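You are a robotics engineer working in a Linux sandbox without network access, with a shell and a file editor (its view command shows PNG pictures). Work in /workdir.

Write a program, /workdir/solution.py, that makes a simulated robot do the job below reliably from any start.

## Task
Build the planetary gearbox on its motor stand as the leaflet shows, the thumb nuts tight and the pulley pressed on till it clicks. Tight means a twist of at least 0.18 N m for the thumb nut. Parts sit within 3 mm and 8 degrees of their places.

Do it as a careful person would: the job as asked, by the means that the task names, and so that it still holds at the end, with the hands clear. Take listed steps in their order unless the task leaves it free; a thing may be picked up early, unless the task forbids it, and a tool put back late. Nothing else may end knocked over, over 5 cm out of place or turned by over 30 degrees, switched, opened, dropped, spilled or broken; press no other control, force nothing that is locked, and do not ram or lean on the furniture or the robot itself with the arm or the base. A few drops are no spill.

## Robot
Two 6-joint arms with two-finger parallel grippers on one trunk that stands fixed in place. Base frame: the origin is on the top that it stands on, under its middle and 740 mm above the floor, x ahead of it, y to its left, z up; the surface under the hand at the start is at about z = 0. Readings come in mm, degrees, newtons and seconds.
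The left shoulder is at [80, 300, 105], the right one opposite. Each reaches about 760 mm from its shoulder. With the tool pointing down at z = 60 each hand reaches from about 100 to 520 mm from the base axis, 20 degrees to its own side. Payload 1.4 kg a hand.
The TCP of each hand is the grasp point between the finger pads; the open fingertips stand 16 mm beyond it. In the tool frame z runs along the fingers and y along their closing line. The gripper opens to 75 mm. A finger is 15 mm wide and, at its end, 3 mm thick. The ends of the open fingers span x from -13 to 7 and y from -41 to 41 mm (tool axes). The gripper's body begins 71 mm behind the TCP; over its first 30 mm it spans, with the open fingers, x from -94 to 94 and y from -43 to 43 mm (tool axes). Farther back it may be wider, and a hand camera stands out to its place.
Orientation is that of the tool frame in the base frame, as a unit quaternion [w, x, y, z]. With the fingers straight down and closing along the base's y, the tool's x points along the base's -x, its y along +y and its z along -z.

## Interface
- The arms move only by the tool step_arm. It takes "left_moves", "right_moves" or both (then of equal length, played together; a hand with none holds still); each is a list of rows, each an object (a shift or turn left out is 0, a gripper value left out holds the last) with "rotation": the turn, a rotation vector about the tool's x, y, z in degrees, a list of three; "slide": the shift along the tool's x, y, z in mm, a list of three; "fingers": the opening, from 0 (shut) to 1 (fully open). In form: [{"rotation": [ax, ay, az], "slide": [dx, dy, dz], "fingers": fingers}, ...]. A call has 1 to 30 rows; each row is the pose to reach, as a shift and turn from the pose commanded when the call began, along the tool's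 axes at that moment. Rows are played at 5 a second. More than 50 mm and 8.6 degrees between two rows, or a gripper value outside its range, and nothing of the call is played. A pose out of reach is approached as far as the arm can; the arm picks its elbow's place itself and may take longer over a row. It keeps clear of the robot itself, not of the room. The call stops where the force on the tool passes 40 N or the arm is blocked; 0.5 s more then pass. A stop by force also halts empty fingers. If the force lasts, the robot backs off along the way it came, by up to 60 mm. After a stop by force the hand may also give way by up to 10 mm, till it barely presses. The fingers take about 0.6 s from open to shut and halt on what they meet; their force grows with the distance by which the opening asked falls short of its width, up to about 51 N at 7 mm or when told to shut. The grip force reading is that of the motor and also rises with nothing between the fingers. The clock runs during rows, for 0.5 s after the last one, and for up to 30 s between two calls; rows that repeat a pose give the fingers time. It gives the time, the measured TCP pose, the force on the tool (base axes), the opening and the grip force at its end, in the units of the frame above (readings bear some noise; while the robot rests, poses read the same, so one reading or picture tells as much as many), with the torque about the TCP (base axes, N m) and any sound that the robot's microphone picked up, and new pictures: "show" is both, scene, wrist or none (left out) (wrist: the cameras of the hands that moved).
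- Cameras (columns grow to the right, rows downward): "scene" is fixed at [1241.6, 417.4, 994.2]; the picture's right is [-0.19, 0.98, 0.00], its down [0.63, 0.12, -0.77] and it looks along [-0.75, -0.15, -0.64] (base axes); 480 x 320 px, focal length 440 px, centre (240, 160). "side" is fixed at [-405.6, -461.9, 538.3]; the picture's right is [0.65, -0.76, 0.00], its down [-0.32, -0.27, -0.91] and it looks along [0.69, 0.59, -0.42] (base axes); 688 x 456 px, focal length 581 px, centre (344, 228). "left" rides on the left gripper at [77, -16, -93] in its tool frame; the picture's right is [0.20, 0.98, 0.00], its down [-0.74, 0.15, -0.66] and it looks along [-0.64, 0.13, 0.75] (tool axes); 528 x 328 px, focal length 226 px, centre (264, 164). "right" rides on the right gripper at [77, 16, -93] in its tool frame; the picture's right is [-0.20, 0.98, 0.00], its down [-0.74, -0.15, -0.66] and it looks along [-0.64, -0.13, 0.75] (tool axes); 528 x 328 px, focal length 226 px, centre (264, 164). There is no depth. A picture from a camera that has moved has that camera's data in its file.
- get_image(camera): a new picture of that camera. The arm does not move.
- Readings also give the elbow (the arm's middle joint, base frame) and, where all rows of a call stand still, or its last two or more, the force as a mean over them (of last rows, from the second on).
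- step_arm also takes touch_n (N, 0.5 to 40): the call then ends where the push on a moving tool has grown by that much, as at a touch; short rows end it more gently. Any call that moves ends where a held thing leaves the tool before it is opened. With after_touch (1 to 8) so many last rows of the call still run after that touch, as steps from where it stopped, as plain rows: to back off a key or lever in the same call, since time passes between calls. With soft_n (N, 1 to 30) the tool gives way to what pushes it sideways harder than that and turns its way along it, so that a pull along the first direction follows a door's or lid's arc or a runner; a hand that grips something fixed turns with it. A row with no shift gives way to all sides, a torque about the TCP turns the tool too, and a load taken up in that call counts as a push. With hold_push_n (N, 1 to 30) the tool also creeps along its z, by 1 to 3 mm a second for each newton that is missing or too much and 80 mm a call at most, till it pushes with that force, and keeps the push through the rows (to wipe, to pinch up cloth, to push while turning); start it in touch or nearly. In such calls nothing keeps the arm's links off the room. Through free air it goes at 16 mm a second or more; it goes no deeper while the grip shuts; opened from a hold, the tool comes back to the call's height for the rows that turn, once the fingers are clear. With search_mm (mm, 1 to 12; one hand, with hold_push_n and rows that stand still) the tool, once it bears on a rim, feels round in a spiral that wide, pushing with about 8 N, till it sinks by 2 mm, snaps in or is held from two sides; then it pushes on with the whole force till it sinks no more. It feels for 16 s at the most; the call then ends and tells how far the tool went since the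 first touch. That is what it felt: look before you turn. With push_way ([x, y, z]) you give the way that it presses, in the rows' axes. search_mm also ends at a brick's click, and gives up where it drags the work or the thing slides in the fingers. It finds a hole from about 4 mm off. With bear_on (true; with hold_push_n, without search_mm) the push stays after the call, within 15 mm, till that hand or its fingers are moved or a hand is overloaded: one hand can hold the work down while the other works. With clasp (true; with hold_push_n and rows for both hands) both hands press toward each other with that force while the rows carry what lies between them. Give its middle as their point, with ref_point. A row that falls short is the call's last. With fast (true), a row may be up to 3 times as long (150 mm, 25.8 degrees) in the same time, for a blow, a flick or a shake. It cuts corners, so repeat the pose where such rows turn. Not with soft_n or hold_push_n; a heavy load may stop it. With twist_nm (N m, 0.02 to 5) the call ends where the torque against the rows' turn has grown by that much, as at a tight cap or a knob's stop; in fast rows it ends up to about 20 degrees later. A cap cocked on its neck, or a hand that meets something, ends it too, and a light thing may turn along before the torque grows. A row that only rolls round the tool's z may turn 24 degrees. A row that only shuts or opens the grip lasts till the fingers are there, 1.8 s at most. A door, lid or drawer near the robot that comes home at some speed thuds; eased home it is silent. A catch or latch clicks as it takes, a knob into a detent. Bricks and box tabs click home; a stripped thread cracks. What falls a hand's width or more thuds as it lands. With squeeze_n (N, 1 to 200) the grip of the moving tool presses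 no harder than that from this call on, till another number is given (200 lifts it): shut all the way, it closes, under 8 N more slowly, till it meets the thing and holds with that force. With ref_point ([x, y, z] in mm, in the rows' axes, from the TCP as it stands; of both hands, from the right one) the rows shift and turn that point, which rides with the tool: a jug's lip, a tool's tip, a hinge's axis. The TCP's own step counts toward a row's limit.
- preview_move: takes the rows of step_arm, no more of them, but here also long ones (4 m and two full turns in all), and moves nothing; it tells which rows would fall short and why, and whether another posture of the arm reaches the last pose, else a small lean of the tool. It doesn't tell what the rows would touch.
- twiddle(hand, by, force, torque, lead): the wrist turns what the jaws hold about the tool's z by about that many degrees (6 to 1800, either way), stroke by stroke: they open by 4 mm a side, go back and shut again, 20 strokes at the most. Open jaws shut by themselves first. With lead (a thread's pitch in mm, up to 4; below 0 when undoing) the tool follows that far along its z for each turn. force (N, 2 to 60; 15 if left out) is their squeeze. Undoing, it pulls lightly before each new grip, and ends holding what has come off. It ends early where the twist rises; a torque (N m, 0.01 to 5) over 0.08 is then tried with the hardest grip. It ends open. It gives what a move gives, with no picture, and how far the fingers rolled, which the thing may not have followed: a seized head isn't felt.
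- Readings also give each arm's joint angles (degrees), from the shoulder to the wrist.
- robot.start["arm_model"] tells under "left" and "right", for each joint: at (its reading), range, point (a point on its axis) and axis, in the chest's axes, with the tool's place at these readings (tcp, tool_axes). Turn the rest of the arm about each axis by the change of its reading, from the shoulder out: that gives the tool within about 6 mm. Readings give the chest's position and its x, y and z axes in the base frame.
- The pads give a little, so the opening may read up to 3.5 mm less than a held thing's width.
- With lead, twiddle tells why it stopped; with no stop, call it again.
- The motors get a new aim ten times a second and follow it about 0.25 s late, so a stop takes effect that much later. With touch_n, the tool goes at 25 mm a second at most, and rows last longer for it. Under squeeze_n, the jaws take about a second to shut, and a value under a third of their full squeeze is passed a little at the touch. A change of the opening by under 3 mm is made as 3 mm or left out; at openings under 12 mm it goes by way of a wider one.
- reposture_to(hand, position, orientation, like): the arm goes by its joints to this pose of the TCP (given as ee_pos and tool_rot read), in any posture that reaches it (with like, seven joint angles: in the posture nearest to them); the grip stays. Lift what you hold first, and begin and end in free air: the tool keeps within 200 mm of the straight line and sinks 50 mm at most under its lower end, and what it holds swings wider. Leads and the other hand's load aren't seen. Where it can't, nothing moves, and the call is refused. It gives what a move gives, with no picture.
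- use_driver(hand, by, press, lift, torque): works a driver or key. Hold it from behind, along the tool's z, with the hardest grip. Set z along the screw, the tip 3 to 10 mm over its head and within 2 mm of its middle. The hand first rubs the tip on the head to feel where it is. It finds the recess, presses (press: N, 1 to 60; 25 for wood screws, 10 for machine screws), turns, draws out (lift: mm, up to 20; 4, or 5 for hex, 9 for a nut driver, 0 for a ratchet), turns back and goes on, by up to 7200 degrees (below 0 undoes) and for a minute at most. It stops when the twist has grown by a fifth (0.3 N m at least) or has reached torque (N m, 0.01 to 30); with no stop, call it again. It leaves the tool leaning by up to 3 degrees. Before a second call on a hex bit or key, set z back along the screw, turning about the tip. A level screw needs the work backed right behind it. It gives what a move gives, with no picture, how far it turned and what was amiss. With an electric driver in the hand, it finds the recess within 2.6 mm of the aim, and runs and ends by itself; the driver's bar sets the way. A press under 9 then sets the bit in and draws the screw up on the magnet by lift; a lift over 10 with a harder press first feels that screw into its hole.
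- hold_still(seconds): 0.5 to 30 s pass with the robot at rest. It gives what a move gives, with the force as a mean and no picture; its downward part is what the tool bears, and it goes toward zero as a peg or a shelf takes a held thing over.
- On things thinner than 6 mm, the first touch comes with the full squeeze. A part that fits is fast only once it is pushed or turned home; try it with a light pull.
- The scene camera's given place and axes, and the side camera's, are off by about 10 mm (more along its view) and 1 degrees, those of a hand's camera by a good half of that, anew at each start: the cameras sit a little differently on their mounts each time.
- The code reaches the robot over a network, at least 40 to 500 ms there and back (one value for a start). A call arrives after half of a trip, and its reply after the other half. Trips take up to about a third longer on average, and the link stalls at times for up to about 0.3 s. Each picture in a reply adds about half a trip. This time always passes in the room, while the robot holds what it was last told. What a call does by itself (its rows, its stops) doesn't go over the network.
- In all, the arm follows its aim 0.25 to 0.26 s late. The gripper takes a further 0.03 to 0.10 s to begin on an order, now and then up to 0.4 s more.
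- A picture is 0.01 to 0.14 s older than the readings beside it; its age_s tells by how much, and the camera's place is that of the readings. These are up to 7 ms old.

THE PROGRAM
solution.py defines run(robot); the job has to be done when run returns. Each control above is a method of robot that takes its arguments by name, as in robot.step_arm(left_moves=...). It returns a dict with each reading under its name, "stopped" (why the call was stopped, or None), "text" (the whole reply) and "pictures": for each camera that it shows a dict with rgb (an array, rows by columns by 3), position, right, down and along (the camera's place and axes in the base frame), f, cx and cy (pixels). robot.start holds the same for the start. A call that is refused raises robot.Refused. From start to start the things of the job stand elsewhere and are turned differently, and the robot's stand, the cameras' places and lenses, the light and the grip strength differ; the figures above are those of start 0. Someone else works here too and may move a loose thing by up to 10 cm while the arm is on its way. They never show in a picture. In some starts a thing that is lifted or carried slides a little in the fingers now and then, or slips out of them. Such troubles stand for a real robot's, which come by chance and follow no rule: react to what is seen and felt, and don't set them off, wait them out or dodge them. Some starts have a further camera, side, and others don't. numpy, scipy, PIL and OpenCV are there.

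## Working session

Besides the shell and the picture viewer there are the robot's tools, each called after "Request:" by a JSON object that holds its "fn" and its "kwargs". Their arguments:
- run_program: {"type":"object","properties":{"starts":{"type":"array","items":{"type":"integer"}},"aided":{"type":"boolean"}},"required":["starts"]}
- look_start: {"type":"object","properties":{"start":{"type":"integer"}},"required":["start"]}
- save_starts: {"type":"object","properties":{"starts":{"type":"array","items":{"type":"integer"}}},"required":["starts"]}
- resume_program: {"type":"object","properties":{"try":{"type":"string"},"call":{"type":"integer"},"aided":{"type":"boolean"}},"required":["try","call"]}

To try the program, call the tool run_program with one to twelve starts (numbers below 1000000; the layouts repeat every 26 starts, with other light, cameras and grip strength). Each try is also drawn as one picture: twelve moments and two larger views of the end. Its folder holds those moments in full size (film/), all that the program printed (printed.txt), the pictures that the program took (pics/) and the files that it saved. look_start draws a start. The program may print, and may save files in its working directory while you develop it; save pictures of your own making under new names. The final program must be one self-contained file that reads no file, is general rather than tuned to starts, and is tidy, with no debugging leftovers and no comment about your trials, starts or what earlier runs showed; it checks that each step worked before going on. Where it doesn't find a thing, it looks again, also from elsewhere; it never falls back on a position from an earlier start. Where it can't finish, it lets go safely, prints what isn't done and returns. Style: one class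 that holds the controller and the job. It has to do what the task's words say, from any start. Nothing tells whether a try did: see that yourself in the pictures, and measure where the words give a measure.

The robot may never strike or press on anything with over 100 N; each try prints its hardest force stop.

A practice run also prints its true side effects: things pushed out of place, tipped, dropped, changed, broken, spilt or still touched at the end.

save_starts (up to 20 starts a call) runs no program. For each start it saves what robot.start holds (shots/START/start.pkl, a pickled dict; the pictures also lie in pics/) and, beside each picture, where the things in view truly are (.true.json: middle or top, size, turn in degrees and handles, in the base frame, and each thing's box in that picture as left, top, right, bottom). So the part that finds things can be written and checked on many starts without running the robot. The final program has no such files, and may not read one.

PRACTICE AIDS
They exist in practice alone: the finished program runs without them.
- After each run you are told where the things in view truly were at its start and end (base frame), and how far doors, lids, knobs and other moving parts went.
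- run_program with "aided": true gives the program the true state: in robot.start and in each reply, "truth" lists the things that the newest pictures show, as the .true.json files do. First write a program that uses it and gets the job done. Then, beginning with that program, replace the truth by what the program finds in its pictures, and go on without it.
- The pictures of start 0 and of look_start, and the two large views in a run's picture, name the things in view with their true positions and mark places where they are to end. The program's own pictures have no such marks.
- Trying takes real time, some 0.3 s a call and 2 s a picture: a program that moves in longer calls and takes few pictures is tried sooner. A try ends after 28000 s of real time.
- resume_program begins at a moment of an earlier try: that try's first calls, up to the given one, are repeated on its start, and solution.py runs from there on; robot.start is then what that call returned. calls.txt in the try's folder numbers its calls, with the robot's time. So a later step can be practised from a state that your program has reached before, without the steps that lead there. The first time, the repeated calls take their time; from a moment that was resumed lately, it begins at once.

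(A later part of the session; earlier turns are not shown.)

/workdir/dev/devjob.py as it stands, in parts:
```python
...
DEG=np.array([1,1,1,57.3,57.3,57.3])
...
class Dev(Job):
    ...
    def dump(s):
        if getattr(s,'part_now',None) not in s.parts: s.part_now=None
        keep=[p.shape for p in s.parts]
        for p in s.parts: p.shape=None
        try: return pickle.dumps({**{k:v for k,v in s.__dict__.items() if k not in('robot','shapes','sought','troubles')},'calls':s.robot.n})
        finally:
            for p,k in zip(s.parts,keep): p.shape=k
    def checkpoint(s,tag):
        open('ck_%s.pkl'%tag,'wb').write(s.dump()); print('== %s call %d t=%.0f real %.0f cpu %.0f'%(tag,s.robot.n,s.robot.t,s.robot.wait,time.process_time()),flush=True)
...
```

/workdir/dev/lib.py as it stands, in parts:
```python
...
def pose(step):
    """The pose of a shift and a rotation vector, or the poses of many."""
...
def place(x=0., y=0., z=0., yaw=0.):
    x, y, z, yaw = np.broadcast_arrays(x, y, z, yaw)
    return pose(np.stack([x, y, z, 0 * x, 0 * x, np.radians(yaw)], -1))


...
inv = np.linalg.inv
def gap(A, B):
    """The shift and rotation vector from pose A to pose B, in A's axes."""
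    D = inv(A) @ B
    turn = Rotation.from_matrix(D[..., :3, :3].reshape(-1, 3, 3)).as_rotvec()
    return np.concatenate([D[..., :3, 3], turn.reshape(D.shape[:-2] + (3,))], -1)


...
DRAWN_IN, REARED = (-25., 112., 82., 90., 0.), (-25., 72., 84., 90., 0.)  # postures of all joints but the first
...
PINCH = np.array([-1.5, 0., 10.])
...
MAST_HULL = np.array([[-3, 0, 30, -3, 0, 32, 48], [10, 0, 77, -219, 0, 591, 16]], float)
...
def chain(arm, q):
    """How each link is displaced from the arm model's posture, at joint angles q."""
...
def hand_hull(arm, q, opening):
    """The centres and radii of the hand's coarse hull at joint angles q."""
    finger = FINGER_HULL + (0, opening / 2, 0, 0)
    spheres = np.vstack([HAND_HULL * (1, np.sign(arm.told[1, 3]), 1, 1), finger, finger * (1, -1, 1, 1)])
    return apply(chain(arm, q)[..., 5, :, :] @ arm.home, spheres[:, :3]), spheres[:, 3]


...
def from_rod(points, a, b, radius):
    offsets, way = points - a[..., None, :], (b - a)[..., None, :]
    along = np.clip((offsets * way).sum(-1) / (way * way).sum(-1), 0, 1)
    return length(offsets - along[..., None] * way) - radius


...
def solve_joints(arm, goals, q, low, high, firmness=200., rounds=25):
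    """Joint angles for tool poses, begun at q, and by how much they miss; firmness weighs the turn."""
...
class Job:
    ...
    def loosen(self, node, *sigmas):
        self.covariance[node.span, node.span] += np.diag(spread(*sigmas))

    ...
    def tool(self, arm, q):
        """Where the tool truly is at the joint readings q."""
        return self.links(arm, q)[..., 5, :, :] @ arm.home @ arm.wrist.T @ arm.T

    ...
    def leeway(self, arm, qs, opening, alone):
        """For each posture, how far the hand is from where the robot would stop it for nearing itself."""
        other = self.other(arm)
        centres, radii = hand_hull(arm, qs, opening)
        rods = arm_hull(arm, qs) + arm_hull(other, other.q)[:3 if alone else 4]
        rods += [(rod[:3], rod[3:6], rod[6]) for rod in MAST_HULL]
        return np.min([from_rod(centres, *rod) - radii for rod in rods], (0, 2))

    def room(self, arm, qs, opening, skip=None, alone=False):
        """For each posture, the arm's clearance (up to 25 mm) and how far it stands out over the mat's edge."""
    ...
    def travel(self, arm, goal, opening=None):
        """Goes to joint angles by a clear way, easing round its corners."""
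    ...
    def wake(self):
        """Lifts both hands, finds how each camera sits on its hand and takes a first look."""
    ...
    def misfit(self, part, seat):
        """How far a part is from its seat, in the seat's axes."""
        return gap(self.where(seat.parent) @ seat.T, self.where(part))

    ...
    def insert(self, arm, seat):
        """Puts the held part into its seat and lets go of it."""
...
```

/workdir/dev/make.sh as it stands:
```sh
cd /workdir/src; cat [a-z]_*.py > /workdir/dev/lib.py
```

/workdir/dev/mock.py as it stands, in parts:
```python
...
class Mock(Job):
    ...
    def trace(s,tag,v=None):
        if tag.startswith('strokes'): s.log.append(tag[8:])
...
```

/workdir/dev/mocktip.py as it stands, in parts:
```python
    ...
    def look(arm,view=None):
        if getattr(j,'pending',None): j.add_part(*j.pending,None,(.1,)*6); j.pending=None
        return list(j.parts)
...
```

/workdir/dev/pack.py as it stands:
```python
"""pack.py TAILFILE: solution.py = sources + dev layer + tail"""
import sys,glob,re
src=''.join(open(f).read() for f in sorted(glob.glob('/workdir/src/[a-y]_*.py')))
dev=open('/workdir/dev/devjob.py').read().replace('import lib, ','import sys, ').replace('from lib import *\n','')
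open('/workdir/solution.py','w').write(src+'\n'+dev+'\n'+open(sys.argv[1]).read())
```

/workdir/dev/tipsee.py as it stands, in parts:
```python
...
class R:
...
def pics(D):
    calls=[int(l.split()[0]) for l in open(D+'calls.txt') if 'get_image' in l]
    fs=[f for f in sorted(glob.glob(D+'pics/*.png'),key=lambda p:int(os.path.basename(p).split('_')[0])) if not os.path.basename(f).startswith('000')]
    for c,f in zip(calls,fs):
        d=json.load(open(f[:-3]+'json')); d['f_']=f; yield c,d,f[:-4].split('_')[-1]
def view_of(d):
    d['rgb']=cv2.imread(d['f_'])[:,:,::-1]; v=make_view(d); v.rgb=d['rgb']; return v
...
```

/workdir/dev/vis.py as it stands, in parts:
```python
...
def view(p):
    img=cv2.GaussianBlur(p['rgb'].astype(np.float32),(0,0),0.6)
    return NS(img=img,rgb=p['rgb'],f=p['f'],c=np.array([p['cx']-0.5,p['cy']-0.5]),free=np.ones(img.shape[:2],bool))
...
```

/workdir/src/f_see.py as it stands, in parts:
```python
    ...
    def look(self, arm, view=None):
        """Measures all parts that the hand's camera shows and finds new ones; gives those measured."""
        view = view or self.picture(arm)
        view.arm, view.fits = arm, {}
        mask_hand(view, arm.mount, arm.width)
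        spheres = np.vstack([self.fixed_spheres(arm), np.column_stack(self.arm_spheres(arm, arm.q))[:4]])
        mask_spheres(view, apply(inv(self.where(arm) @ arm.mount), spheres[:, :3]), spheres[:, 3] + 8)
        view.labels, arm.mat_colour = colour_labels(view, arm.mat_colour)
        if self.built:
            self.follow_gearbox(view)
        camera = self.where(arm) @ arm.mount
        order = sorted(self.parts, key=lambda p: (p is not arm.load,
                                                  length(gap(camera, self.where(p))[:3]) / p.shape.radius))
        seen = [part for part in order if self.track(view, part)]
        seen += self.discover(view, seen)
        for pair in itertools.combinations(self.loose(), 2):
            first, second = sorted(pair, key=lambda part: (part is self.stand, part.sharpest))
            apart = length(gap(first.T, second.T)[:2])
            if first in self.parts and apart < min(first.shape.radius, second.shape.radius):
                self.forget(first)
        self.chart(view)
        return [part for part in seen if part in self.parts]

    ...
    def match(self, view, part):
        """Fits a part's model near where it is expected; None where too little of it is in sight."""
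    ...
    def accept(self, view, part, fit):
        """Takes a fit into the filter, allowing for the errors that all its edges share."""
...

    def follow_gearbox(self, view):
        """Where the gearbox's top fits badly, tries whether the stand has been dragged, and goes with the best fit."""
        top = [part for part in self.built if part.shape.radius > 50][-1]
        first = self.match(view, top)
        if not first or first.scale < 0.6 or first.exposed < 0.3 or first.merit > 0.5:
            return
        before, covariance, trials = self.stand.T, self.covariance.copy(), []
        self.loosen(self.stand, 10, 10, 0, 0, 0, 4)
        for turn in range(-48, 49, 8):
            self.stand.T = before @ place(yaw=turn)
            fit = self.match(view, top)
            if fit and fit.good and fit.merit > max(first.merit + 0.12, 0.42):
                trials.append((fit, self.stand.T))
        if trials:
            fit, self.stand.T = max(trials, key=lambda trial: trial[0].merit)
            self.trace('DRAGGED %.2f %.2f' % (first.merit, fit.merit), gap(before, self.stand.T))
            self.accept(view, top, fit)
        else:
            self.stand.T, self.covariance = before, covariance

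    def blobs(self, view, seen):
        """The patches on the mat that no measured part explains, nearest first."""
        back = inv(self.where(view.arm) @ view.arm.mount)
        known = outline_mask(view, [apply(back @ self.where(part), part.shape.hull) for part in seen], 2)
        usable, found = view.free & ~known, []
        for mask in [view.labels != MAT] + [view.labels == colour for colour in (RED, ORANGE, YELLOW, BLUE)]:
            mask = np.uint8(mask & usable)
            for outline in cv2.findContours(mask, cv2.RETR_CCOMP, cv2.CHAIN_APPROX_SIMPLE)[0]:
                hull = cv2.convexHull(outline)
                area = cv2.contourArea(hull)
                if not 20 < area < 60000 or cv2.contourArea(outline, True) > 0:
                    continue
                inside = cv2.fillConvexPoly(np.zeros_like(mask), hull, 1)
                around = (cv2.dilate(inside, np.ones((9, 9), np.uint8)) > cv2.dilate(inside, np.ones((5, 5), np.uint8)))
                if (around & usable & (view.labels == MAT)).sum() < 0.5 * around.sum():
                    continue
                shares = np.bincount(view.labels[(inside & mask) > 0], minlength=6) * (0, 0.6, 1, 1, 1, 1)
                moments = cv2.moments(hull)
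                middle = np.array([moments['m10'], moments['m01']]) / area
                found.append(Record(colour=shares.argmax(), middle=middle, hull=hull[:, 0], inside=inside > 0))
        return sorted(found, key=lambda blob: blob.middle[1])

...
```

View /workdir/view/ring121.png

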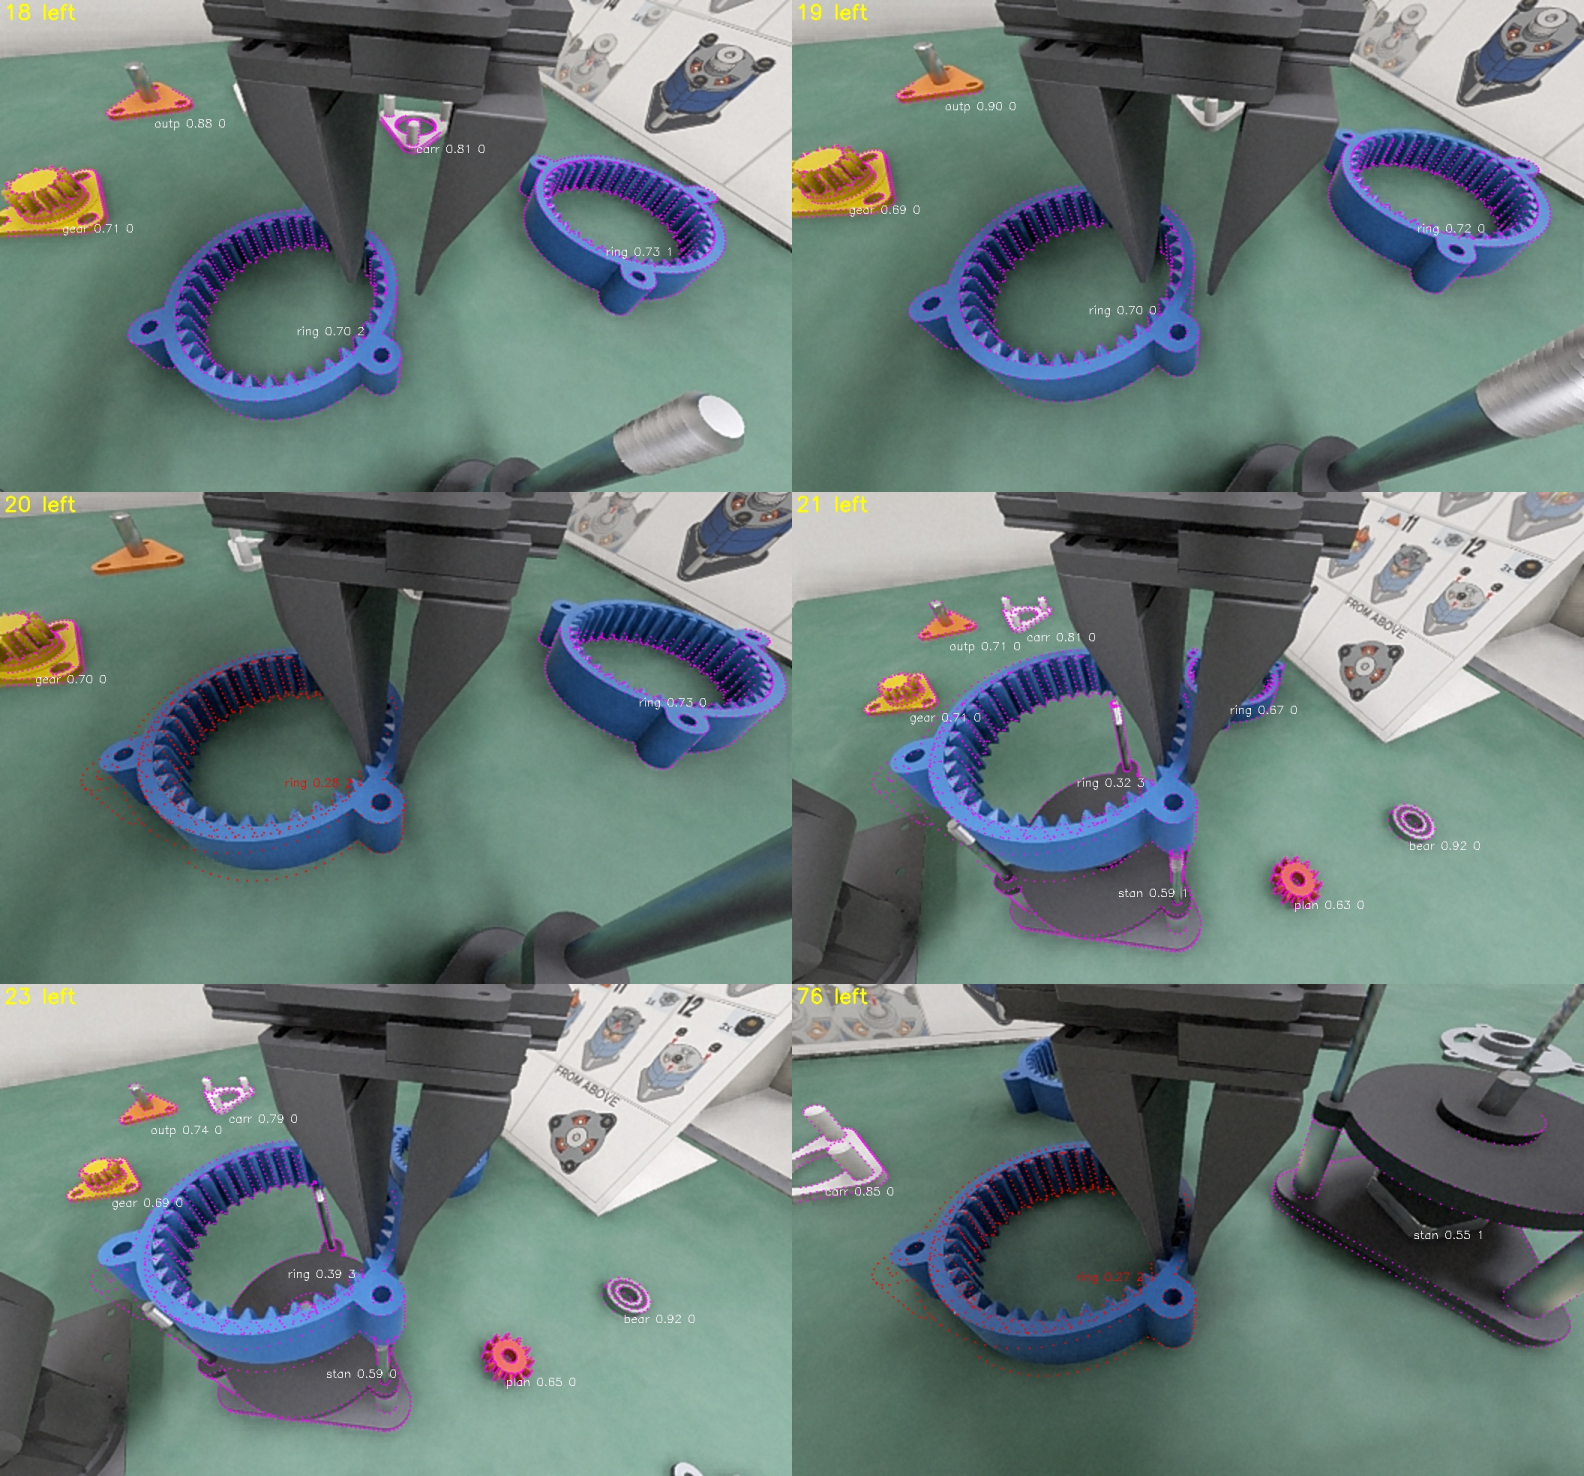

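```bash
cd /workdir; cp -r src src_049; python3 - <<'EOF'
import re
p='/workdir/src/f_see.py'; s=open(p).read()
old=s[s.index("    def follow_gearbox(self, view):"):s.index("    def blobs(self, view, seen):")]
new='''    def follow(self, view, part, node, poses, sigmas):
        """Where a part fits badly, tries other poses of the node that bears it, and goes with the best fit."""
        first = self.match(view, part)
        if not first or first.scale < 0.6 or first.exposed < 0.3 or first.merit > 0.5:
            return
        before, covariance, trials = node.T, self.covariance.copy(), []
        self.loosen(node, *sigmas)
        for node.T in poses:
            fit = self.match(view, part)
            if fit and fit.good and fit.merit > max(first.merit + 0.12, 0.42):
                trials.append((fit, node.T))
        if trials:
            fit, node.T = max(trials, key=lambda trial: trial[0].merit)
            self.trace('FOLLOWED %s %.2f %.2f' % (node.kind, first.merit, fit.merit), gap(before, node.T))
            self.accept(view, part, fit)
        else:
            node.T, self.covariance = before, covariance

    def follow_jolts(self, view):
        """Notices a wide part that has swung round in the fingers, and a stand that has been dragged."""
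        load = view.arm.load
        if load and load.shape.radius > 30:
            swings = pose(np.kron(np.radians(np.arange(-15, 16, 3))[:, None], np.eye(6)[4:]))
            self.follow(view, load, load, place(*PINCH) @ swings @ place(*-PINCH) @ load.T, (1.5, 1.5, 1.5, 2, 2, 2))
        if self.built:
            top = [part for part in self.built if part.shape.radius > 50][-1]
            self.follow(view, top, self.stand, self.stand.T @ place(yaw=np.arange(-48, 49, 8)), (10, 10, 0, 0, 0, 4))

'''
s=s.replace(old,new).replace("""        if self.built:
            self.follow_gearbox(view)
""","""        self.follow_jolts(view)
""")
open(p,'w').write(s)
EOF
bash dev/make.sh; sed -n 1,40p src/d_vision.py; cat dev/tipsee.py
```

```text
# ---------------------------------------------------------------- pictures


def make_view(picture):
    """A picture with what the edge fits need of it."""
    rgb = picture['rgb'].astype(np.float32)
    image, light = (cv2.GaussianBlur(rgb ** gamma, (0, 0), 0.6) for gamma in (1, 2.2))
    gx, gy = cv2.Sobel(image, -1, 1, 0, scale=1 / 8), cv2.Sobel(image, -1, 0, 1, scale=1 / 8)
    xx, xy, yy = (gx * gx).sum(2), (gx * gy).sum(2), (gy * gy).sum(2)
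    grain = np.dstack([xx - yy, 2 * xy]) / (xx + yy + 1e-3)[..., None]
    return Record(image=image, light=light, grain=grain, contrast=np.sqrt(xx + yy), focal=picture['f'],
                  centre=np.array([picture['cx'], picture['cy']]) - 0.5, free=np.ones(image.shape[:2], bool),
                  told=axes_pose([picture['right'], picture['down'], picture['along']], picture['position']))


def colour_labels(view, mat):
    """Labels each pixel by its colour beside the mat's; also gives the mat's colour in this picture."""
    logs = np.log(cv2.GaussianBlur(view.image, (0, 0), 0.6) + 12)
    chroma = logs[..., ::2] - logs[..., 1:2]
    greenish = (chroma.sum(2) < -0.2) & (chroma[..., 0] < -0.08) & (chroma[..., 1] < 0.08) & view.free
    if greenish.mean() > 0.05:
        mat = np.median(chroma[greenish], 0)
    cast = (mat[0] - mat[1] + 0.4 * -mat.sum()) / 2
    red, blue = chroma[..., 0] - cast, chroma[..., 1] + cast
    labels = np.where(red + blue < 0.45 * mat.sum(), MAT, PLAIN).astype(np.uint8)
    labels[(blue > 0.08) & (blue - red > 0.4)] = BLUE
    warm = (red - blue > 0.4) & (red > -0.1)
    hue = blue / np.minimum(blue - red, -0.01)
    labels[warm] = np.where(hue > 0.78, YELLOW, ORANGE)[warm]
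    labels[(red > 0.2) & (hue < 0.35)] = RED
    return labels, mat


def project(view, points):
    return points[..., :2] / np.maximum(points[..., 2:], 1) * view.focal + view.centre


def in_sight(view, points):
    """Which points of the camera's frame fall on the free part of the picture, and their pixels."""
import sys; sys.path.insert(0,'/workdir/dev')
from devjob import *
import glob
class R:
    Refused=Exception
    def __init__(s,st): s.start=pickle.load(open('/workdir/shots/%d/start.pkl'%st,'rb'))
def pics(D):
    calls=[int(l.split()[0]) for l in open(D+'calls.txt') if 'get_image' in l]
    fs=[f for f in sorted(glob.glob(D+'pics/*.png'),key=lambda p:int(os.path.basename(p).split('_')[0])) if not os.path.basename(f).startswith('000')]
    for c,f in zip(calls,fs):
        d=json.load(open(f[:-3]+'json')); d['f_']=f; yield c,d,f[:-4].split('_')[-1]
def view_of(d):
    d['rgb']=cv2.imread(d['f_'])[:,:,::-1]; v=make_view(d); v.rgb=d['rgb']; return v
if __name__=='__main__':
    os.makedirs('/tmp/ts',exist_ok=True); os.chdir('/tmp/ts')
    j=Dev(R(117)); P=list(pics('/workdir/runs/046_start117/'))
    for k,sh in j.shapes.items():
        j.expect_tipped(k); print(k,[(int(tilt_of(L.rest)),[(h.width,len(h.T),h.tilt[h.cost.argmin()],h.cost.min().round(1)) for h in L.holds]) for L in j.sought[11:]])
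    for i,arm in enumerate(j.arms):
        arm.mount=find_mount([(make_view(j.robot.start['pictures'][arm.side]),75),(view_of(P[2*i][1]),42),(view_of(P[2*i+1][1]),14)],arm.told); arm.width=14
    j.expect_tipped('carrier')
    if len(sys.argv)>1:
        al=[]
        for k in j.shapes: j.expect_tipped(k); al+=j.sought[11:]
        j.sought=j.sought[:11]+al
    for c,d,side in P:
        if not (c<=17 or 271<=c<=330): continue
        arm=j.arms[side=='right']; v=view_of(d); read=v.told@inv(arm.told)
        q=solve_joints(arm,read,j.first_guess(arm,read),arm.low-12,arm.high+5,rounds=40)[0]; j.set_reading(arm,read,q)
        t0=time.time(); seen=j.look(arm,v)
        print(c,j.looks,side,'%.1fs'%(time.time()-t0),[(p.kind,int(tilt_of(p.shape.rest)),p.T[:2,3].round(),int(yaw_of(p.T)),round(p.score,2),p.number,p in seen) for p in j.parts if not p.shape.upright],flush=True)
```

```bash
cd /workdir; cat > dev/swing.py <<'EOF'
import sys; sys.path.insert(0,'/workdir/dev')
from tipsee import *
os.makedirs('/tmp/ts',exist_ok=True); os.chdir('/tmp/ts')
D='/workdir/runs/049_start121/'; P={c:d for c,d,s in pics(D)}
for k,c in (1,86),(2,136),(3,194),(5,303),(7,413),(10,557):
    j=Dev(R(121),D+'ck_fail%d.pkl'%k); arm=j.arms[0]; b=arm.load.T
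    for _ in range(2):
        t0=time.time(); j.look(arm,view_of(P[c])); print(k,'score %.2f'%arm.load.score,gap(b,arm.load.T)*DEG,'%.1fs'%(time.time()-t0), j.misfit(arm.load,j.seat)*DEG)
print('mast')
for st,cs in (112,(53,55,114,117,120)),(107,(123,125,127,129)):
    D='/workdir/runs/049_start%d/'%st; j=Dev(R(121),D+'ck_survey.pkl'); arm=j.arms[1]
    for c,d,side in pics(D):
        if side=='right' and c>40:
            v=view_of(d); read=v.told@inv(arm.told)
            q=min((solve_joints(arm,read,np.r_[h,REARED],arm.low-12,arm.high+5,rounds=60) for h in (-90,0,60,120)),key=lambda r:r[1])[0]
            cs_,radii=hand_hull(arm,q[None],40); rod=MAST_HULL[1]
            print(st,c,q.round(),read[:3,3].round(),'mast',(from_rod(cs_,rod[:3],rod[3:6],rod[6])-radii).round()[0],'room',j.room(arm,q[None],40,alone=True)[0], arm.zeros.angles.round(1))
EOF
python3 dev/swing.py; grep -n "would meet\|held up\|grasp\|put down" runs/049_start112/printed.txt runs/049_start107/printed.txt | cut -c1-60,130-250
```

```text
    #86 FOLLOWED ring 0.37 0.75 [-0.77  2.52 -0.3   0.15 -0.31 -2.98] 
1 score 0.76 [ 2.1   1.76  2.59 -4.05 -1.95 -5.28] 1.1s [ 1.44  4.51 67.29 -2.28  0.45 -6.24]
1 score 0.76 [ 2.14  1.75  2.64 -4.05 -1.96 -5.28] 0.4s [ 1.48  4.46 67.36 -2.29  0.44 -6.25]
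    #136 FOLLOWED ring 0.35 0.72 [-0.64  2.67 -0.27  0.27 -0.23 -2.98] 
2 score 0.76 [ 4.62  0.09  6.23 -3.6  -5.09 -6.34] 1.3s [ 6.35 -4.15 60.93 -4.9  -5.94 -8.07]
2 score 0.76 [ 4.64  0.08  6.26 -3.59 -5.1  -6.35] 0.6s [ 6.4  -4.18 60.99 -4.9  -5.94 -8.08]
    #194 FOLLOWED ring 0.47 0.75 [-0.86  2.35 -0.04  0.04 -0.03 -3.  ] 
3 score 0.76 [ 0.13  0.14  0.5   0.34  0.08 -5.23] 0.9s [ 1.   -1.49 65.66  0.11  0.16 -6.24]
3 score 0.76 [ 0.14  0.13  0.52  0.34  0.08 -5.24] 0.3s [ 1.03 -1.54 65.7   0.12  0.16 -6.24]
    #303 FOLLOWED ring 0.38 0.76 [-1.67  4.91 -0.47  0.12 -0.54 -5.98] 
5 score 0.76 [ 0.82  3.13  1.08 -3.56 -0.26 -5.26] 1.2s [-0.8   3.44 67.41 -2.13  0.42 -6.02]
5 score 0.76 [ 0.85  3.12  1.11 -3.57 -0.26 -5.27] 0.7s [-0.8   3.39 67.44 -2.12  0.42 -6.03]
    #413 FOLLOWED ring 0.46 0.74 [-1.03  2.3   0.04  0.04  0.07 -3.  ] 
7 score 0.75 [ 0.16 -0.04  0.56 -0.44 -0.18 -5.49] 1.0s [ 0.25 -0.14 66.2  -0.35  0.32 -6.57]
7 score 0.75 [ 0.17 -0.05  0.59 -0.44 -0.18 -5.49] 0.4s [ 0.28 -0.17 66.25 -0.35  0.31 -6.59]
    #557 FOLLOWED ring 0.46 0.74 [-1.96  4.62  0.21 -0.    0.28 -5.99] 
10 score 0.75 [ 0.18 -0.1   0.53 -0.52 -0.24 -5.49] 1.0s [-1.23 -0.01 65.56  0.17  0.26 -6.11]
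10 score 0.75 [ 0.21 -0.12  0.56 -0.53 -0.25 -5.49] 0.3s [-1.21 -0.05 65.61  0.17  0.25 -6.12]
mast
112 112 [127.  40.  65.  40. 114.  29.] [-228.  166.   84.] mast [103. 163. 192. 226. 187. 216. 242. 229. 208. 214. 176. 184.] room [6.57] [ 0.6 -0.1 -0.3 -2.4  2.   1.5]
107 41 [169.  35.  93.  78. 123. -46.] [-203. -131.   54.] mast [299. 230. 308. 305. 171. 180. 213. 229. 266. 217. 234. 268.] room [25.] [-0.   0.6 -0.2 -1.2 -0.2 -2.2]
107 47 [171.  34.  90.  83. 124. -45.] [-203. -136.   80.] mast [298. 226. 303. 300. 169. 179. 207. 226. 261. 211. 229. 263.] room [25.] [-0.   0.6 -0.2 -1.2 -0.2 -2.2]
107 50 [162.  17.  93.  77. 103. -60.] [-203. -136.  106.] mast [207. 184. 265. 267. 103. 118. 195. 194. 232. 196. 193. 231.] room [25.] [-0.   0.6 -0.2 -1.2 -0.2 -2.2]
107 52 [162.  18.  96.  74. 104. -60.] [-200. -136.   91.] mast [210. 187. 269. 270. 106. 120. 197. 196. 234. 199. 197. 234.] room [25.] [-0.   0.6 -0.2 -1.2 -0.2 -2.2]
107 54 [162.  17.  96.  74. 103. -60.] [-200. -134.   94.] mast [207. 184. 266. 267. 103. 118. 195. 194. 232. 197. 194. 232.] room [25.] [-0.   0.6 -0.2 -1.2 -0.2 -2.2]
107 57 [162.  18. 100.  68. 103. -60.] [-201. -134.   70.] mast [214. 193. 275. 275. 110. 124. 204. 201. 240. 207. 204. 241.] room [25.] [-0.   0.6 -0.2 -1.2 -0.2 -2.2]
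107 61 [158. -33. 151.  10.  97.   8.] [-197. -181.   83.] mast [180. 172. 160. 212. 249. 274. 237. 245. 197. 201. 177. 162.] room [25.] [-0.   0.6 -0.2 -1.2 -0.2 -2.2]
107 66 [158. -31. 152.   8.  97.   8.] [-199. -182.   74.] mast [181. 175. 163. 215. 251. 277. 240. 248. 199. 205. 180. 165.] room [25.] [-0.   0.6 -0.2 -1.2 -0.2 -2.2]
107 69 [154.   7. 109.  58.  81. -52.] [-202. -162.   68.] mast [149. 176. 243. 258. 110. 133. 223. 209. 230. 213. 188. 220.] room [25.] [-0.   0.6 -0.2 -1.2 -0.2 -2.2]
107 71 [154.   8. 112.  54.  82. -52.] [-204. -161.   55.] mast [153. 180. 248. 263. 113. 136. 227. 213. 234. 218. 193. 225.] room [25.] [-0.   0.6 -0.2 -1.2 -0.2 -2.2]
107 74 [154.   9. 114.  51.  82. -52.] [-203. -161.   37.] mast [157. 185. 254. 267. 116. 139. 232. 217. 239. 223. 198. 230.] room [25.] [-0.   0.6 -0.2 -1.2 -0.2 -2.2]
107 78 [148.  -7. 124.  53.  89.   1.] [-140. -180.   65.] mast [123. 144. 148. 198. 216. 242. 207. 215. 178. 171. 146. 144.] room [25.] [-0.   0.6 -0.2 -1.2 -0.2 -2.2]
107 83 [148.  -7. 126.  51.  90.   1.] [-139. -179.   59.] mast [123. 144. 148. 198. 217. 243. 207. 215. 178. 171. 147. 144.] room [25.] [-0.   0.6 -0.2 -1.2 -0.2 -2.2]
107 132 [128.   9. 109.  46. 102.  39.] [-142.  -28.   62.] mast [ 16.  49.  40.  88. 164. 186. 122. 126.  73.  89.  68.  41.] room [2.79] [-0.   0.6 -0.2 -1.2 -0.2 -2.2]
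107 134 [128.  11. 111.  43. 102.  40.] [-143.  -26.   44.] mast [ 22.  56.  48.  96. 169. 191. 129. 133.  81.  96.  75.  48.] room [6.69] [-0.   0.6 -0.2 -1.2 -0.2 -2.2]
107 137 [128.  11. 113.  39. 102.  40.] [-144.  -26.   30.] mast [ 28.  63.  54. 102. 173. 196. 136. 140.  88. 103.  81.  55.] room [9.79] [-0.   0.6 -0.2 -1.2 -0.2 -2.2]
107 141 [130.   4. 115.  41.  88.  -2.] [-151.  -55.   60.] mast [ 27.  65.  88. 127. 129. 155. 138. 135. 107. 106.  72.  79.] room [17.95] [-0.   0.6 -0.2 -1.2 -0.2 -2.2]
107 146 [130.   5. 117.  38.  88.  -2.] [-151.  -55.   49.] mast [ 31.  69.  91. 130. 132. 158. 142. 139. 111. 109.  76.  83.] room [21.22] [-0.   0.6 -0.2 -1.2 -0.2 -2.2]
runs/049_start112/printed.txt:3:  grasp nut left at [-198.  
runs/049_start112/printed.txt:10:   #52 t=158 step_arm {'rig7: the arm would meet the robot's body; short by 12.0 mm and 0.0 degrees)"}
runs/049_start112/printed.txt:11:nut: the right arm was held
runs/049_start112/printed.txt:12:   #54 t=160 step_arm {'rig1: the arm would meet the robot's body; short by 3.0 mm and 1.0 degrees)"}
runs/049_start112/printed.txt:13:nut: the right arm was held
runs/049_start112/printed.txt:15:  grasp nut left at [-249. .]
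runs/049_start112/printed.txt:18:    #69 put down tilt 16 [ 
runs/049_start112/printed.txt:19:  grasp nut left at [-131. 
runs/049_start112/printed.txt:22:    #85 put down tilt 0 [-0
runs/049_start112/printed.txt:25:  grasp geared plate left a1. -10.]
runs/049_start112/printed.txt:29:   #113 t=334 step_arm {'ri 4: the arm would meet the robot's body; short by 3.0 mm and 1.0 degrees)"}
runs/049_start112/printed.txt:30:geared plate: the right arm
runs/049_start112/printed.txt:31:   #115 t=336 step_arm {'ri 2: the arm would meet the robot's body; short by 14.0 mm and 2.0 degrees)"}
runs/049_start112/printed.txt:32:geared plate: the right arm
runs/049_start112/printed.txt:34:   #116 t=342 step_arm {'ri 2: the arm would meet the robot's body; short by 38.0 mm and 6.0 degrees)"}
runs/049_start112/printed.txt:35:geared plate: the right arm
runs/049_start112/printed.txt:36:   #118 t=344 step_arm {'ri 2: the arm would meet the robot's body; short by 15.0 mm and 3.0 degrees)"}
runs/049_start112/printed.txt:37:geared plate: the right arm
runs/049_start112/printed.txt:39:   #119 t=346 step_arm {'ri 2: the arm would meet the robot's body; short by 13.0 mm and 2.0 degrees)"}
runs/049_start112/printed.txt:40:geared plate: the right arm
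runs/049_start112/printed.txt:41:   #121 t=348 step_arm {'ri 2: the arm would meet the robot's body; short by 16.0 mm and 3.0 degrees)"}
runs/049_start112/printed.txt:42:geared plate: the right arm
runs/049_start107/printed.txt:3:  grasp carrier right at [ 5-30.]
runs/049_start107/printed.txt:8:  grasp carrier right at [-1 -60.]
runs/049_start107/printed.txt:10:    #62 put down tilt 36 [ 
runs/049_start107/printed.txt:11:  grasp carrier right at [--52.]
runs/049_start107/printed.txt:14:    #79 put down tilt 0 [ 2
runs/049_start107/printed.txt:17:  grasp sun left at [343.  
runs/049_start107/printed.txt:21:  grasp sun left at [346. 1
runs/049_start107/printed.txt:23:    #116 put down tilt 14 [
runs/049_start107/printed.txt:24:   #122 t=348 step_arm {'riw 19: the arm would meet the robot's body; short by 6.0 mm and 0.0 degrees)"}
runs/049_start107/printed.txt:25:sun: the right arm was held
runs/049_start107/printed.txt:26:   #124 t=351 step_arm {'ri 2: the arm would meet the robot's body; short by 4.0 mm and 3.0 degrees)"}
runs/049_start107/printed.txt:27:sun: the right arm was held
runs/049_start107/printed.txt:29:   #126 t=359 step_arm {'ri 2: the arm would meet the robot's body; short by 4.0 mm and 2.0 degrees)"}
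runs/049_start107/printed.txt:30:sun: the right arm was held
runs/049_start107/printed.txt:31:   #128 t=362 step_arm {'ri 2: the arm would meet the robot's body; short by 10.0 mm and 5.0 degrees)"}
runs/049_start107/printed.txt:32:sun: the right arm was held
runs/049_start107/printed.txt:34:  grasp sun right at [-149.]
runs/049_start107/printed.txt:37:    #142 put down tilt 0 [-
```

```bash
cd /workdir; cat dev/tail_probe.py; cat dev/bodyfit.py | head -70; ls runs/*/probe* runs/*/*.json 2>/dev/null | head
```

```text
def run(robot):
    import re
    j=Dev(robot); st=int(os.getcwd().split('start')[-1]); rng=np.random.default_rng(st)
    arm=j.arms[st%2]; out=[]; t0=time.time()
    for a in j.arms:
        q=a.q; up=j.joints(a,place(x=-10,z=60)@j.where(a),q,margin=3,firmness=25.)[0]
        for g in up,j.drawn_in(a,q[0]): j.play(a,j.steps_between(a,j.aimed(a),g,20,5),14)
    sgn=1 if arm.side=='left' else -1
    home=np.array([0,-10,90,80,90,0.])
    for opening in (47,14,75):
        j.play(arm,j.steps_between(arm,j.aimed(arm),home,20,5),opening)
        t1=time.time(); n=0
        while time.time()-t1<150:
            tilt=rng.choice(TILTS+(0,0,10,-15)); z=rng.choice([10,12,15,30,50,80,120,160,200])
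            if rng.random()<0.7:
                ang=rng.uniform(-150,150); d=np.r_[polar(1,ang),0]; inner=arm.foot[:3,3]+d*50; outer=arm.foot[:3,3]+d*290
            else:
                ang=rng.uniform(-180,180); d=np.r_[polar(1,ang),0]; inner=d*20; outer=d*220
            yaw=rng.uniform(-180,180)
            goals=place(*np.linspace(outer,inner,25)[:,:2].T,z,yaw)@leant(tilt)
            q=j.first_guess(arm,goals[0]); qs=[]
            for g in goals:
                q,miss=solve_joints(arm,g,q,arm.low+1,arm.high-1)
                if miss>0.5: break
                qs.append(q)
            if len(qs)<8: continue
            mid=home.copy(); mid[0]=qs[0][0]
            path=np.vstack([np.linspace(home,mid,3)[1:],np.linspace(mid,qs[0],4)[1:-1],qs])
            poses=chain(arm,path)[:,5]@arm.home
            steps=gap(arm.command,poses)
            rows=[dict(slide=s[:3].tolist(),rotation=np.degrees(s[3:]).tolist()) for s in steps]
            try: r=robot.preview_move(**{arm.side+'_moves':rows})
            except robot.Refused as e: print('refused',str(e)[:100]); continue
            out.append((opening,path,r['text'],j.other(arm).q.copy())); n+=1
            if n<6: print(r['text'][:300])
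        print('opening',opening,n,flush=True)
        pickle.dump(out,open('probe.pkl','wb'))
    j.checkpoint('probe')
import sys; sys.path.insert(0,'/workdir/dev')
from body import *
F,Y,OP,SG=[],[],[],[]
rng=np.random.default_rng(0)
for st in 0,2,1,5:
    j,arm,free,pairs=data(st); s=1 if st%2==0 else -1
    # canonical link frames: origin at the joint, axes as at q=0
    free=free[rng.random(len(free))<0.25]
    for rows,lab in (free,2),(pairs[:,:7],1),(pairs[:,[0,7,8,9,10,11,12]],-1):
        q=rows[:,1:]; L=chain(arm,q); T=L[:,5]@arm.home; L0=chain(arm,np.array([0,0,90,0,90,0.])); 
        def frame(k,p): return L[:,k]@inv(L0[k])@place(*apply(L0[k],p[None])[0])
        fr=np.stack([T,np.broadcast_to(arm.foot,T.shape),frame(0,np.r_[arm.pivots[0,:2],0]),frame(1,arm.pivots[1]),np.broadcast_to(np.eye(4),T.shape),frame(3,arm.pivots[3]),frame(2,arm.pivots[2])],1)
        F.append(fr); Y.append(np.full(len(q),lab)); OP.append(rows[:,0]); SG.append(np.full(len(q),s))
    print(st,arm.foot[:3,3],apply(L0[1],arm.pivots[2][None])-apply(L0[1],arm.pivots[1][None]),apply(L0[3],arm.pivots[4][None])-apply(L0[3],arm.pivots[3][None]),apply(L0[2],arm.pivots[3][None])-apply(L0[2],arm.pivots[2][None]))
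F,Y,OP,SG=map(np.concatenate,(F,Y,OP,SG))
# moving spheres: kind 0 plain, 1 mirrored with the arm's side, 2 finger pair, 3 pair
M=np.array([[-44,0,-140,40],[-44,0,-100,40],[-44,25,-82,30],[77,-16,-93,25],[40,-8,-110,15],[-3,4,8,10],[-15,8,-20,15],[-35,12,-48,22],[-44,0,-180,40],[70,-16,-120,15]],float); K=[0,0,3,1,1,2,2,2,0,1]
C=np.array([[0,-75,30,0,75,30,40],[0,0,30,0,0,70,45],[20,-30,105,20,30,105,45],[0,0,0,0,0,264,40],[0,0,10,0,0,40,50],[0,0,70,-170,0,640,15]],float); B=[1,1,2,3,4,4]
ex=[(m,sg) for m in range(len(M)) for sg in ((1,-1) if K[m]>=2 else (1,))]; em=np.array([e[0] for e in ex]); es=np.array([e[1] for e in ex]); ek=np.array(K)[em]
REL=np.stack([inv(F[:,b])@F[:,0] for b in B],1)
def model(i,grad=False):
    sy=np.where(ek==1,SG[i,None],es); c=np.broadcast_to(M[em,:3],(len(i),len(em),3)).copy(); c[...,1]=(c[...,1]+(ek==2)*OP[i,None]/2)*sy
    x=apply(REL[i],c[:,None]); a,b=C[:,None,:3],C[:,None,3:6]; t=np.clip(((x-a)*(b-a)).sum(-1)/((b-a)**2).sum(-1),0,1); v=x-a-t[...,None]*(b-a)
    d=length(v)-C[:,None,6]-M[em,3]
    if not grad: return d
    return d,unit(v),t,sy
mM,vM,mC,vC=0*M,0*M,0*C,0*C
bd=np.nonzero(Y!=2)[0]; fr=np.nonzero(Y==2)[0]
for it in range(3000):
    i=np.r_[rng.choice(bd,500),rng.choice(fr,200)]; d,n,t,sy=model(i,True); tau=4*(1-it/3000)+0.7
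    w=np.exp(-(d-d.min((1,2),keepdims=True))/tau); w/=w.sum((1,2),keepdims=True); f=d.min((1,2)); y=np.sign(Y[i])
    g=-y/(1+np.exp(np.clip(y*f/1.5,-30,30)))*np.where(y<0,1.5,1); w=w*g[:,None,None]
    gC=np.c_[-(w[...,None]*n*(1-t[...,None])).sum((0,2)),-(w[...,None]*n*t[...,None]).sum((0,2)),-w.sum((0,2))]
    nl=np.einsum('nkab,nkma->nkmb',REL[i][...,:3,:3],n); gm=(w[...,None]*nl).sum(1); gm[...,1]*=sy
    gM=np.zeros_like(M); np.add.at(gM,em,np.c_[gm.sum(0),-w.sum((0,1))]); gM[np.array(K)==0,1]=0
    for P,G,m,v in (M,gM,mM,vM),(C,gC,mC,vC):
        m+=0.1*(G-m); v+=0.01*(G*G-v); P-=0.6*(1-it/3100)*m/(np.sqrt(v/(1-0.99**(it+1)))+0.05)
d=model(np.arange(len(Y))); f=d.min((1,2))
print('blocked',np.percentile(f[Y<0],[1,50,90,95,99,99.8,100]),'\nfree at boundary',np.percentile(f[Y==1],[0,1,5,10,50]),'\nfree',np.percentile(f[Y==2],[0,0.1,1,5]))
print(M.round()); print(C.round()); k=d[Y<0].reshape((Y<0).sum(),-1).argmin(1); H=np.zeros((len(C),len(M)),int); np.add.at(H,(k//len(em),em[k%len(em)]),1); print(H)
for i in np.nonzero((Y<0)&(f>5))[0][:25]: k=d[i].argmin(); print('%.0f'%f[i],k//len(em),em[k%len(em)],OP[i],SG[i],F[i,0,:3,3].round(),tilt_of(F[i,0]@DOWN).round())
runs/033_start0/probe.pkl
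runs/033_start1/probe.pkl
runs/033_start2/probe.pkl
runs/033_start5/probe.pkl
```

```bash
cd /workdir; cat dev/body.py | head -30; cat > dev/tail_probe2.py <<'EOF'
def run(robot):
    j=Dev(robot); st=int(os.getcwd().split('start')[-1]); rng=np.random.default_rng(st)
    arm=j.arms[st%2]; out=[]; j.wake(); j.off_mat[:]=-300
    other=j.other(arm); j.travel(other,np.r_[-30,REARED])
    for h0,step in (55,2.5),(177,-2.2):
        home=np.r_[h0,REARED]
        try: j.travel(arm,home,47 if st<2 else 14)
        except RuntimeError as e: print(e,arm.q); continue
        t1=time.time(); n=0
        while time.time()-t1<75:
            q1,q2=rng.uniform(-32,55),rng.uniform(35,150)
            q=np.array([h0,q1,q2,180-q1-q2-rng.uniform(-20,50),90+rng.uniform(-35,35),rng.uniform(-110,110)])
            if (q<arm.low+2).any() or (q>arm.high-1).any() or j.tool(arm,q)[2,3]<10 or j.leeway(arm,q[None],47,True)[0]<5: continue
            qs=q+np.outer(np.arange(27)*step,np.eye(6)[0]); path=np.vstack([np.linspace(home,q,5)[1:-1],qs])
            rows=[dict(slide=s[:3].tolist(),rotation=np.degrees(s[3:]).tolist()) for s in gap(arm.command,chain(arm,path)[:,5]@arm.home)]
            try: r=robot.preview_move(**{arm.side+'_moves':rows})
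            except robot.Refused as e: print('refused',str(e)[:100]); continue
            out.append((arm.width,path,r['text'],other.q.copy())); n+=1
        print('side',h0,n,flush=True); pickle.dump(out,open('probe.pkl','wb'))
    j.checkpoint('probe')
EOF
python3 dev/pack.py dev/tail_probe2.py; python3 - <<'EOF'
import pickle
s=pickle.load(open('/workdir/shots/0/start.pkl','rb'))
for side in 'left','right': print(s['arm_model'][side]['range'], s['arm_model'][side]['axis'][0])
EOF
```

```text
import sys; sys.path.insert(0,'/workdir/dev')
from devjob import *
import re
class R: 
    start={}; Refused=Exception
def load(run,st,tag): return Dev(R(),'/workdir/runs/%03d_start%d/ck_%s.pkl'%(run,st,tag))
def data(st,run=33):
    j=load(run,st,'probe'); arm=j.arms[st%2]; P=pickle.load(open('/workdir/runs/%03d_start%d/probe.pkl'%(run,st),'rb'))
    free,pairs=[],[]
    for op,path,text,oq in P:
        m=re.search(r'fall short: row ([\d, ]+) \(row (\d+): ([^;]*);',text)
        n=int(m.group(2))-1 if m else len(path)
        free+=[(op,*q) for q in path[4:n]]
        if m and 'body' in m.group(3) and 'joint' not in m.group(3) and n>5: pairs.append((op,*path[n-1],*path[n]))
    return j,arm,np.array(free),np.array(pairs)
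if __name__=='__main__':
  for st in 0,1:
    j,arm,free,pairs=data(st); print(len(free),len(pairs))
    def dist(q,op):
        c,r=j.arm_spheres(arm,q); f=finger_spheres(round(op))[::3]; c=np.concatenate([c,apply(j.tool(arm,q),f[:,:3])],1); r=np.r_[r,f[:,3]]
        fx=j.fixed_spheres(arm); d=length(c[:,5:,None]-fx[:,:3])-r[5:,None]-fx[:,3]
        d2=length(c[:,10:,None]-c[:,None,:4])-r[10:,None]-32
        return np.c_[d[:,:,:3].min((1,2)),d[:,:,3:3+len(MAST)].min((1,2)),d[:,:,3+len(MAST):].min((1,2)),d2.min((1,2))]
    for op in 14,47,75:
        p=pairs[pairs[:,0]==op]; D=dist((p[:,1:7]+p[:,7:])/2,op)
        for k,name in enumerate(('own','mast','other','upper')):
            i=D.argmin(1)==k
            if i.any(): print(op,name,i.sum(),np.percentile(D[i,k],[0,5,25,50,75,95,100]).round())
[[-148.0, 173.0], [-88.0, 118.0], [0.0, 0.0], [2.0, 175.0], [-88.0, 88.0], [2.0, 178.0], [-118.0, 118.0]] [0.0, 0.0, -1.0]
[[-148.0, 173.0], [-88.0, 118.0], [0.0, 0.0], [2.0, 175.0], [-88.0, 88.0], [2.0, 178.0], [-118.0, 118.0]] [0.0, 0.0, 1.0]
```

Request:
{"fn": "run_program", "kwargs": {"starts": [0,3], "aided": true}}

```text
start 0: the program ran to its end; ended at 84 s after 347 calls; force stops 0; side effects: none; picture: runs/050_start0/film.png
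truly, at the start (base frame, mm): gearbox motor stand middle [256.0, 202.0, 61.0], turned 69.0 degrees; planet carrier middle [101.0, 621.0, 12.0], turned 119.0 degrees; sun gear middle [295.0, -263.0, 7.0], turned 133.0 degrees; planet gear middle [190.0, -99.0, 7.0], turned -130.0 degrees; planet gear middle [288.0, 81.0, 7.0], turned -3.0 degrees; planet gear middle [339.0, -35.0, 7.0], turned -12.0 degrees; ring gear middle [330.0, 415.0, 12.0], turned -86.0 degrees; geared carrier plate middle [30.0, 448.0, 12.0], turned 177.0 degrees; planet carrier middle [327.0, 621.0, 12.0], turned -120.0 degrees; planet gear middle [312.0, -169.0, 7.0], turned 52.0 degrees; planet gear middle [190.0, 72.0, 7.0], turned -56.0 degrees; planet gear middle [428.0, -135.0, 7.0], turned 46.0 degrees; ring gear middle [192.0, 378.0, 12.0], turned -88.0 degrees; output plate middle [176.0, 501.0, 18.0], turned -160.0 degrees; gearbox cover middle [430.0, 125.0, 7.0], turned -17.0 degrees; ball bearing middle [422.0, 7.0, 5.0], turned -82.0 degrees
truly, at the end (base frame, mm): gearbox motor stand middle [256.0, 202.0, 61.0], turned 69.0 degrees; planet carrier middle [101.0, 621.0, 12.0], turned 119.0 degrees; sun gear middle [295.0, -263.0, 7.0], turned 133.0 degrees; planet gear middle [190.0, -99.0, 7.0], turned -130.0 degrees; planet gear middle [288.0, 81.0, 7.0], turned -3.0 degrees; planet gear middle [339.0, -35.0, 7.0], turned -12.0 degrees; ring gear middle [330.0, 415.0, 12.0], turned -86.0 degrees; geared carrier plate middle [30.0, 448.0, 12.0], turned 177.0 degrees; planet carrier middle [327.0, 621.0, 12.0], turned -120.0 degrees; planet gear middle [312.0, -169.0, 7.0], turned 52.0 degrees; planet gear middle [190.0, 72.0, 7.0], turned -56.0 degrees; planet gear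 middle [428.0, -135.0, 7.0], turned 46.0 degrees; ring gear middle [192.0, 378.0, 12.0], turned -88.0 degrees; output plate middle [176.0, 501.0, 18.0], turned -160.0 degrees; gearbox cover middle [430.0, 125.0, 7.0], turned -17.0 degrees; ball bearing middle [422.0, 7.0, 5.0], turned -82.0 degrees
side 55 336
side 177 0
== probe call 11 t=84 real 15 cpu 84

start 3: the program ran to its end; ended at 119 s after 278 calls; force stops 0; side effects: none; picture: runs/050_start3/film.png
truly, at the start (base frame, mm): gearbox motor stand middle [202.0, -173.0, 61.0], turned -38.0 degrees; planet carrier middle [543.0, -396.0, 12.0], turned -35.0 degrees; sun gear middle [343.0, 16.0, 7.0], turned 12.0 degrees; planet gear middle [222.0, -73.0, 7.0], turned 23.0 degrees; planet gear middle [406.0, -134.0, 7.0], turned -60.0 degrees; planet gear middle [-30.0, 224.0, 7.0], turned 73.0 degrees; ring gear middle [322.0, -388.0, 12.0], turned 130.0 degrees; geared carrier plate middle [641.0, -348.0, 12.0], turned -4.0 degrees; planet carrier middle [595.0, -489.0, 12.0], turned -162.0 degrees; planet gear middle [-88.0, -72.0, 7.0], turned 138.0 degrees; planet gear middle [-9.0, 116.0, 7.0], turned -2.0 degrees; planet gear middle [262.0, -11.0, 7.0], turned 95.0 degrees; ring gear middle [478.0, -213.0, 12.0], turned 142.0 degrees; output plate middle [429.0, -485.0, 18.0], turned 167.0 degrees; gearbox cover middle [99.0, -119.0, 7.0], turned -138.0 degrees; ball bearing middle [226.0, 204.0, 5.0], turned 165.0 degrees
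truly, at the end (base frame, mm): gearbox motor stand middle [202.0, -173.0, 61.0], turned -38.0 degrees; planet carrier middle [543.0, -396.0, 12.0], turned -35.0 degrees; sun gear middle [343.0, 16.0, 7.0], turned 12.0 degrees; planet gear middle [406.0, -134.0, 7.0], turned -60.0 degrees; planet gear middle [-30.0, 224.0, 7.0], turned 73.0 degrees; ring gear middle [322.0, -388.0, 12.0], turned 130.0 degrees; geared carrier plate middle [641.0, -348.0, 12.0], turned -4.0 degrees; planet carrier middle [595.0, -489.0, 12.0], turned -162.0 degrees; planet gear middle [-88.0, -72.0, 7.0], turned 138.0 degrees; planet gear middle [-9.0, 116.0, 7.0], turned -2.0 degrees; planet gear middle [262.0, -11.0, 7.0], turned 95.0 degrees; ring gear middle [478.0, -213.0, 12.0], turned 142.0 degrees; output plate middle [429.0, -485.0, 18.0], turned 167.0 degrees; gearbox cover middle [99.0, -119.0, 7.0], turned -138.0 degrees; ball bearing middle [226.0, 204.0, 5.0], turned 165.0 degrees; thumb nut middle [281.0, 112.0, 7.0], turned 94.0 degrees
side 55 267
side 177 0
== probe call 11 t=119 real 16 cpu 83
```

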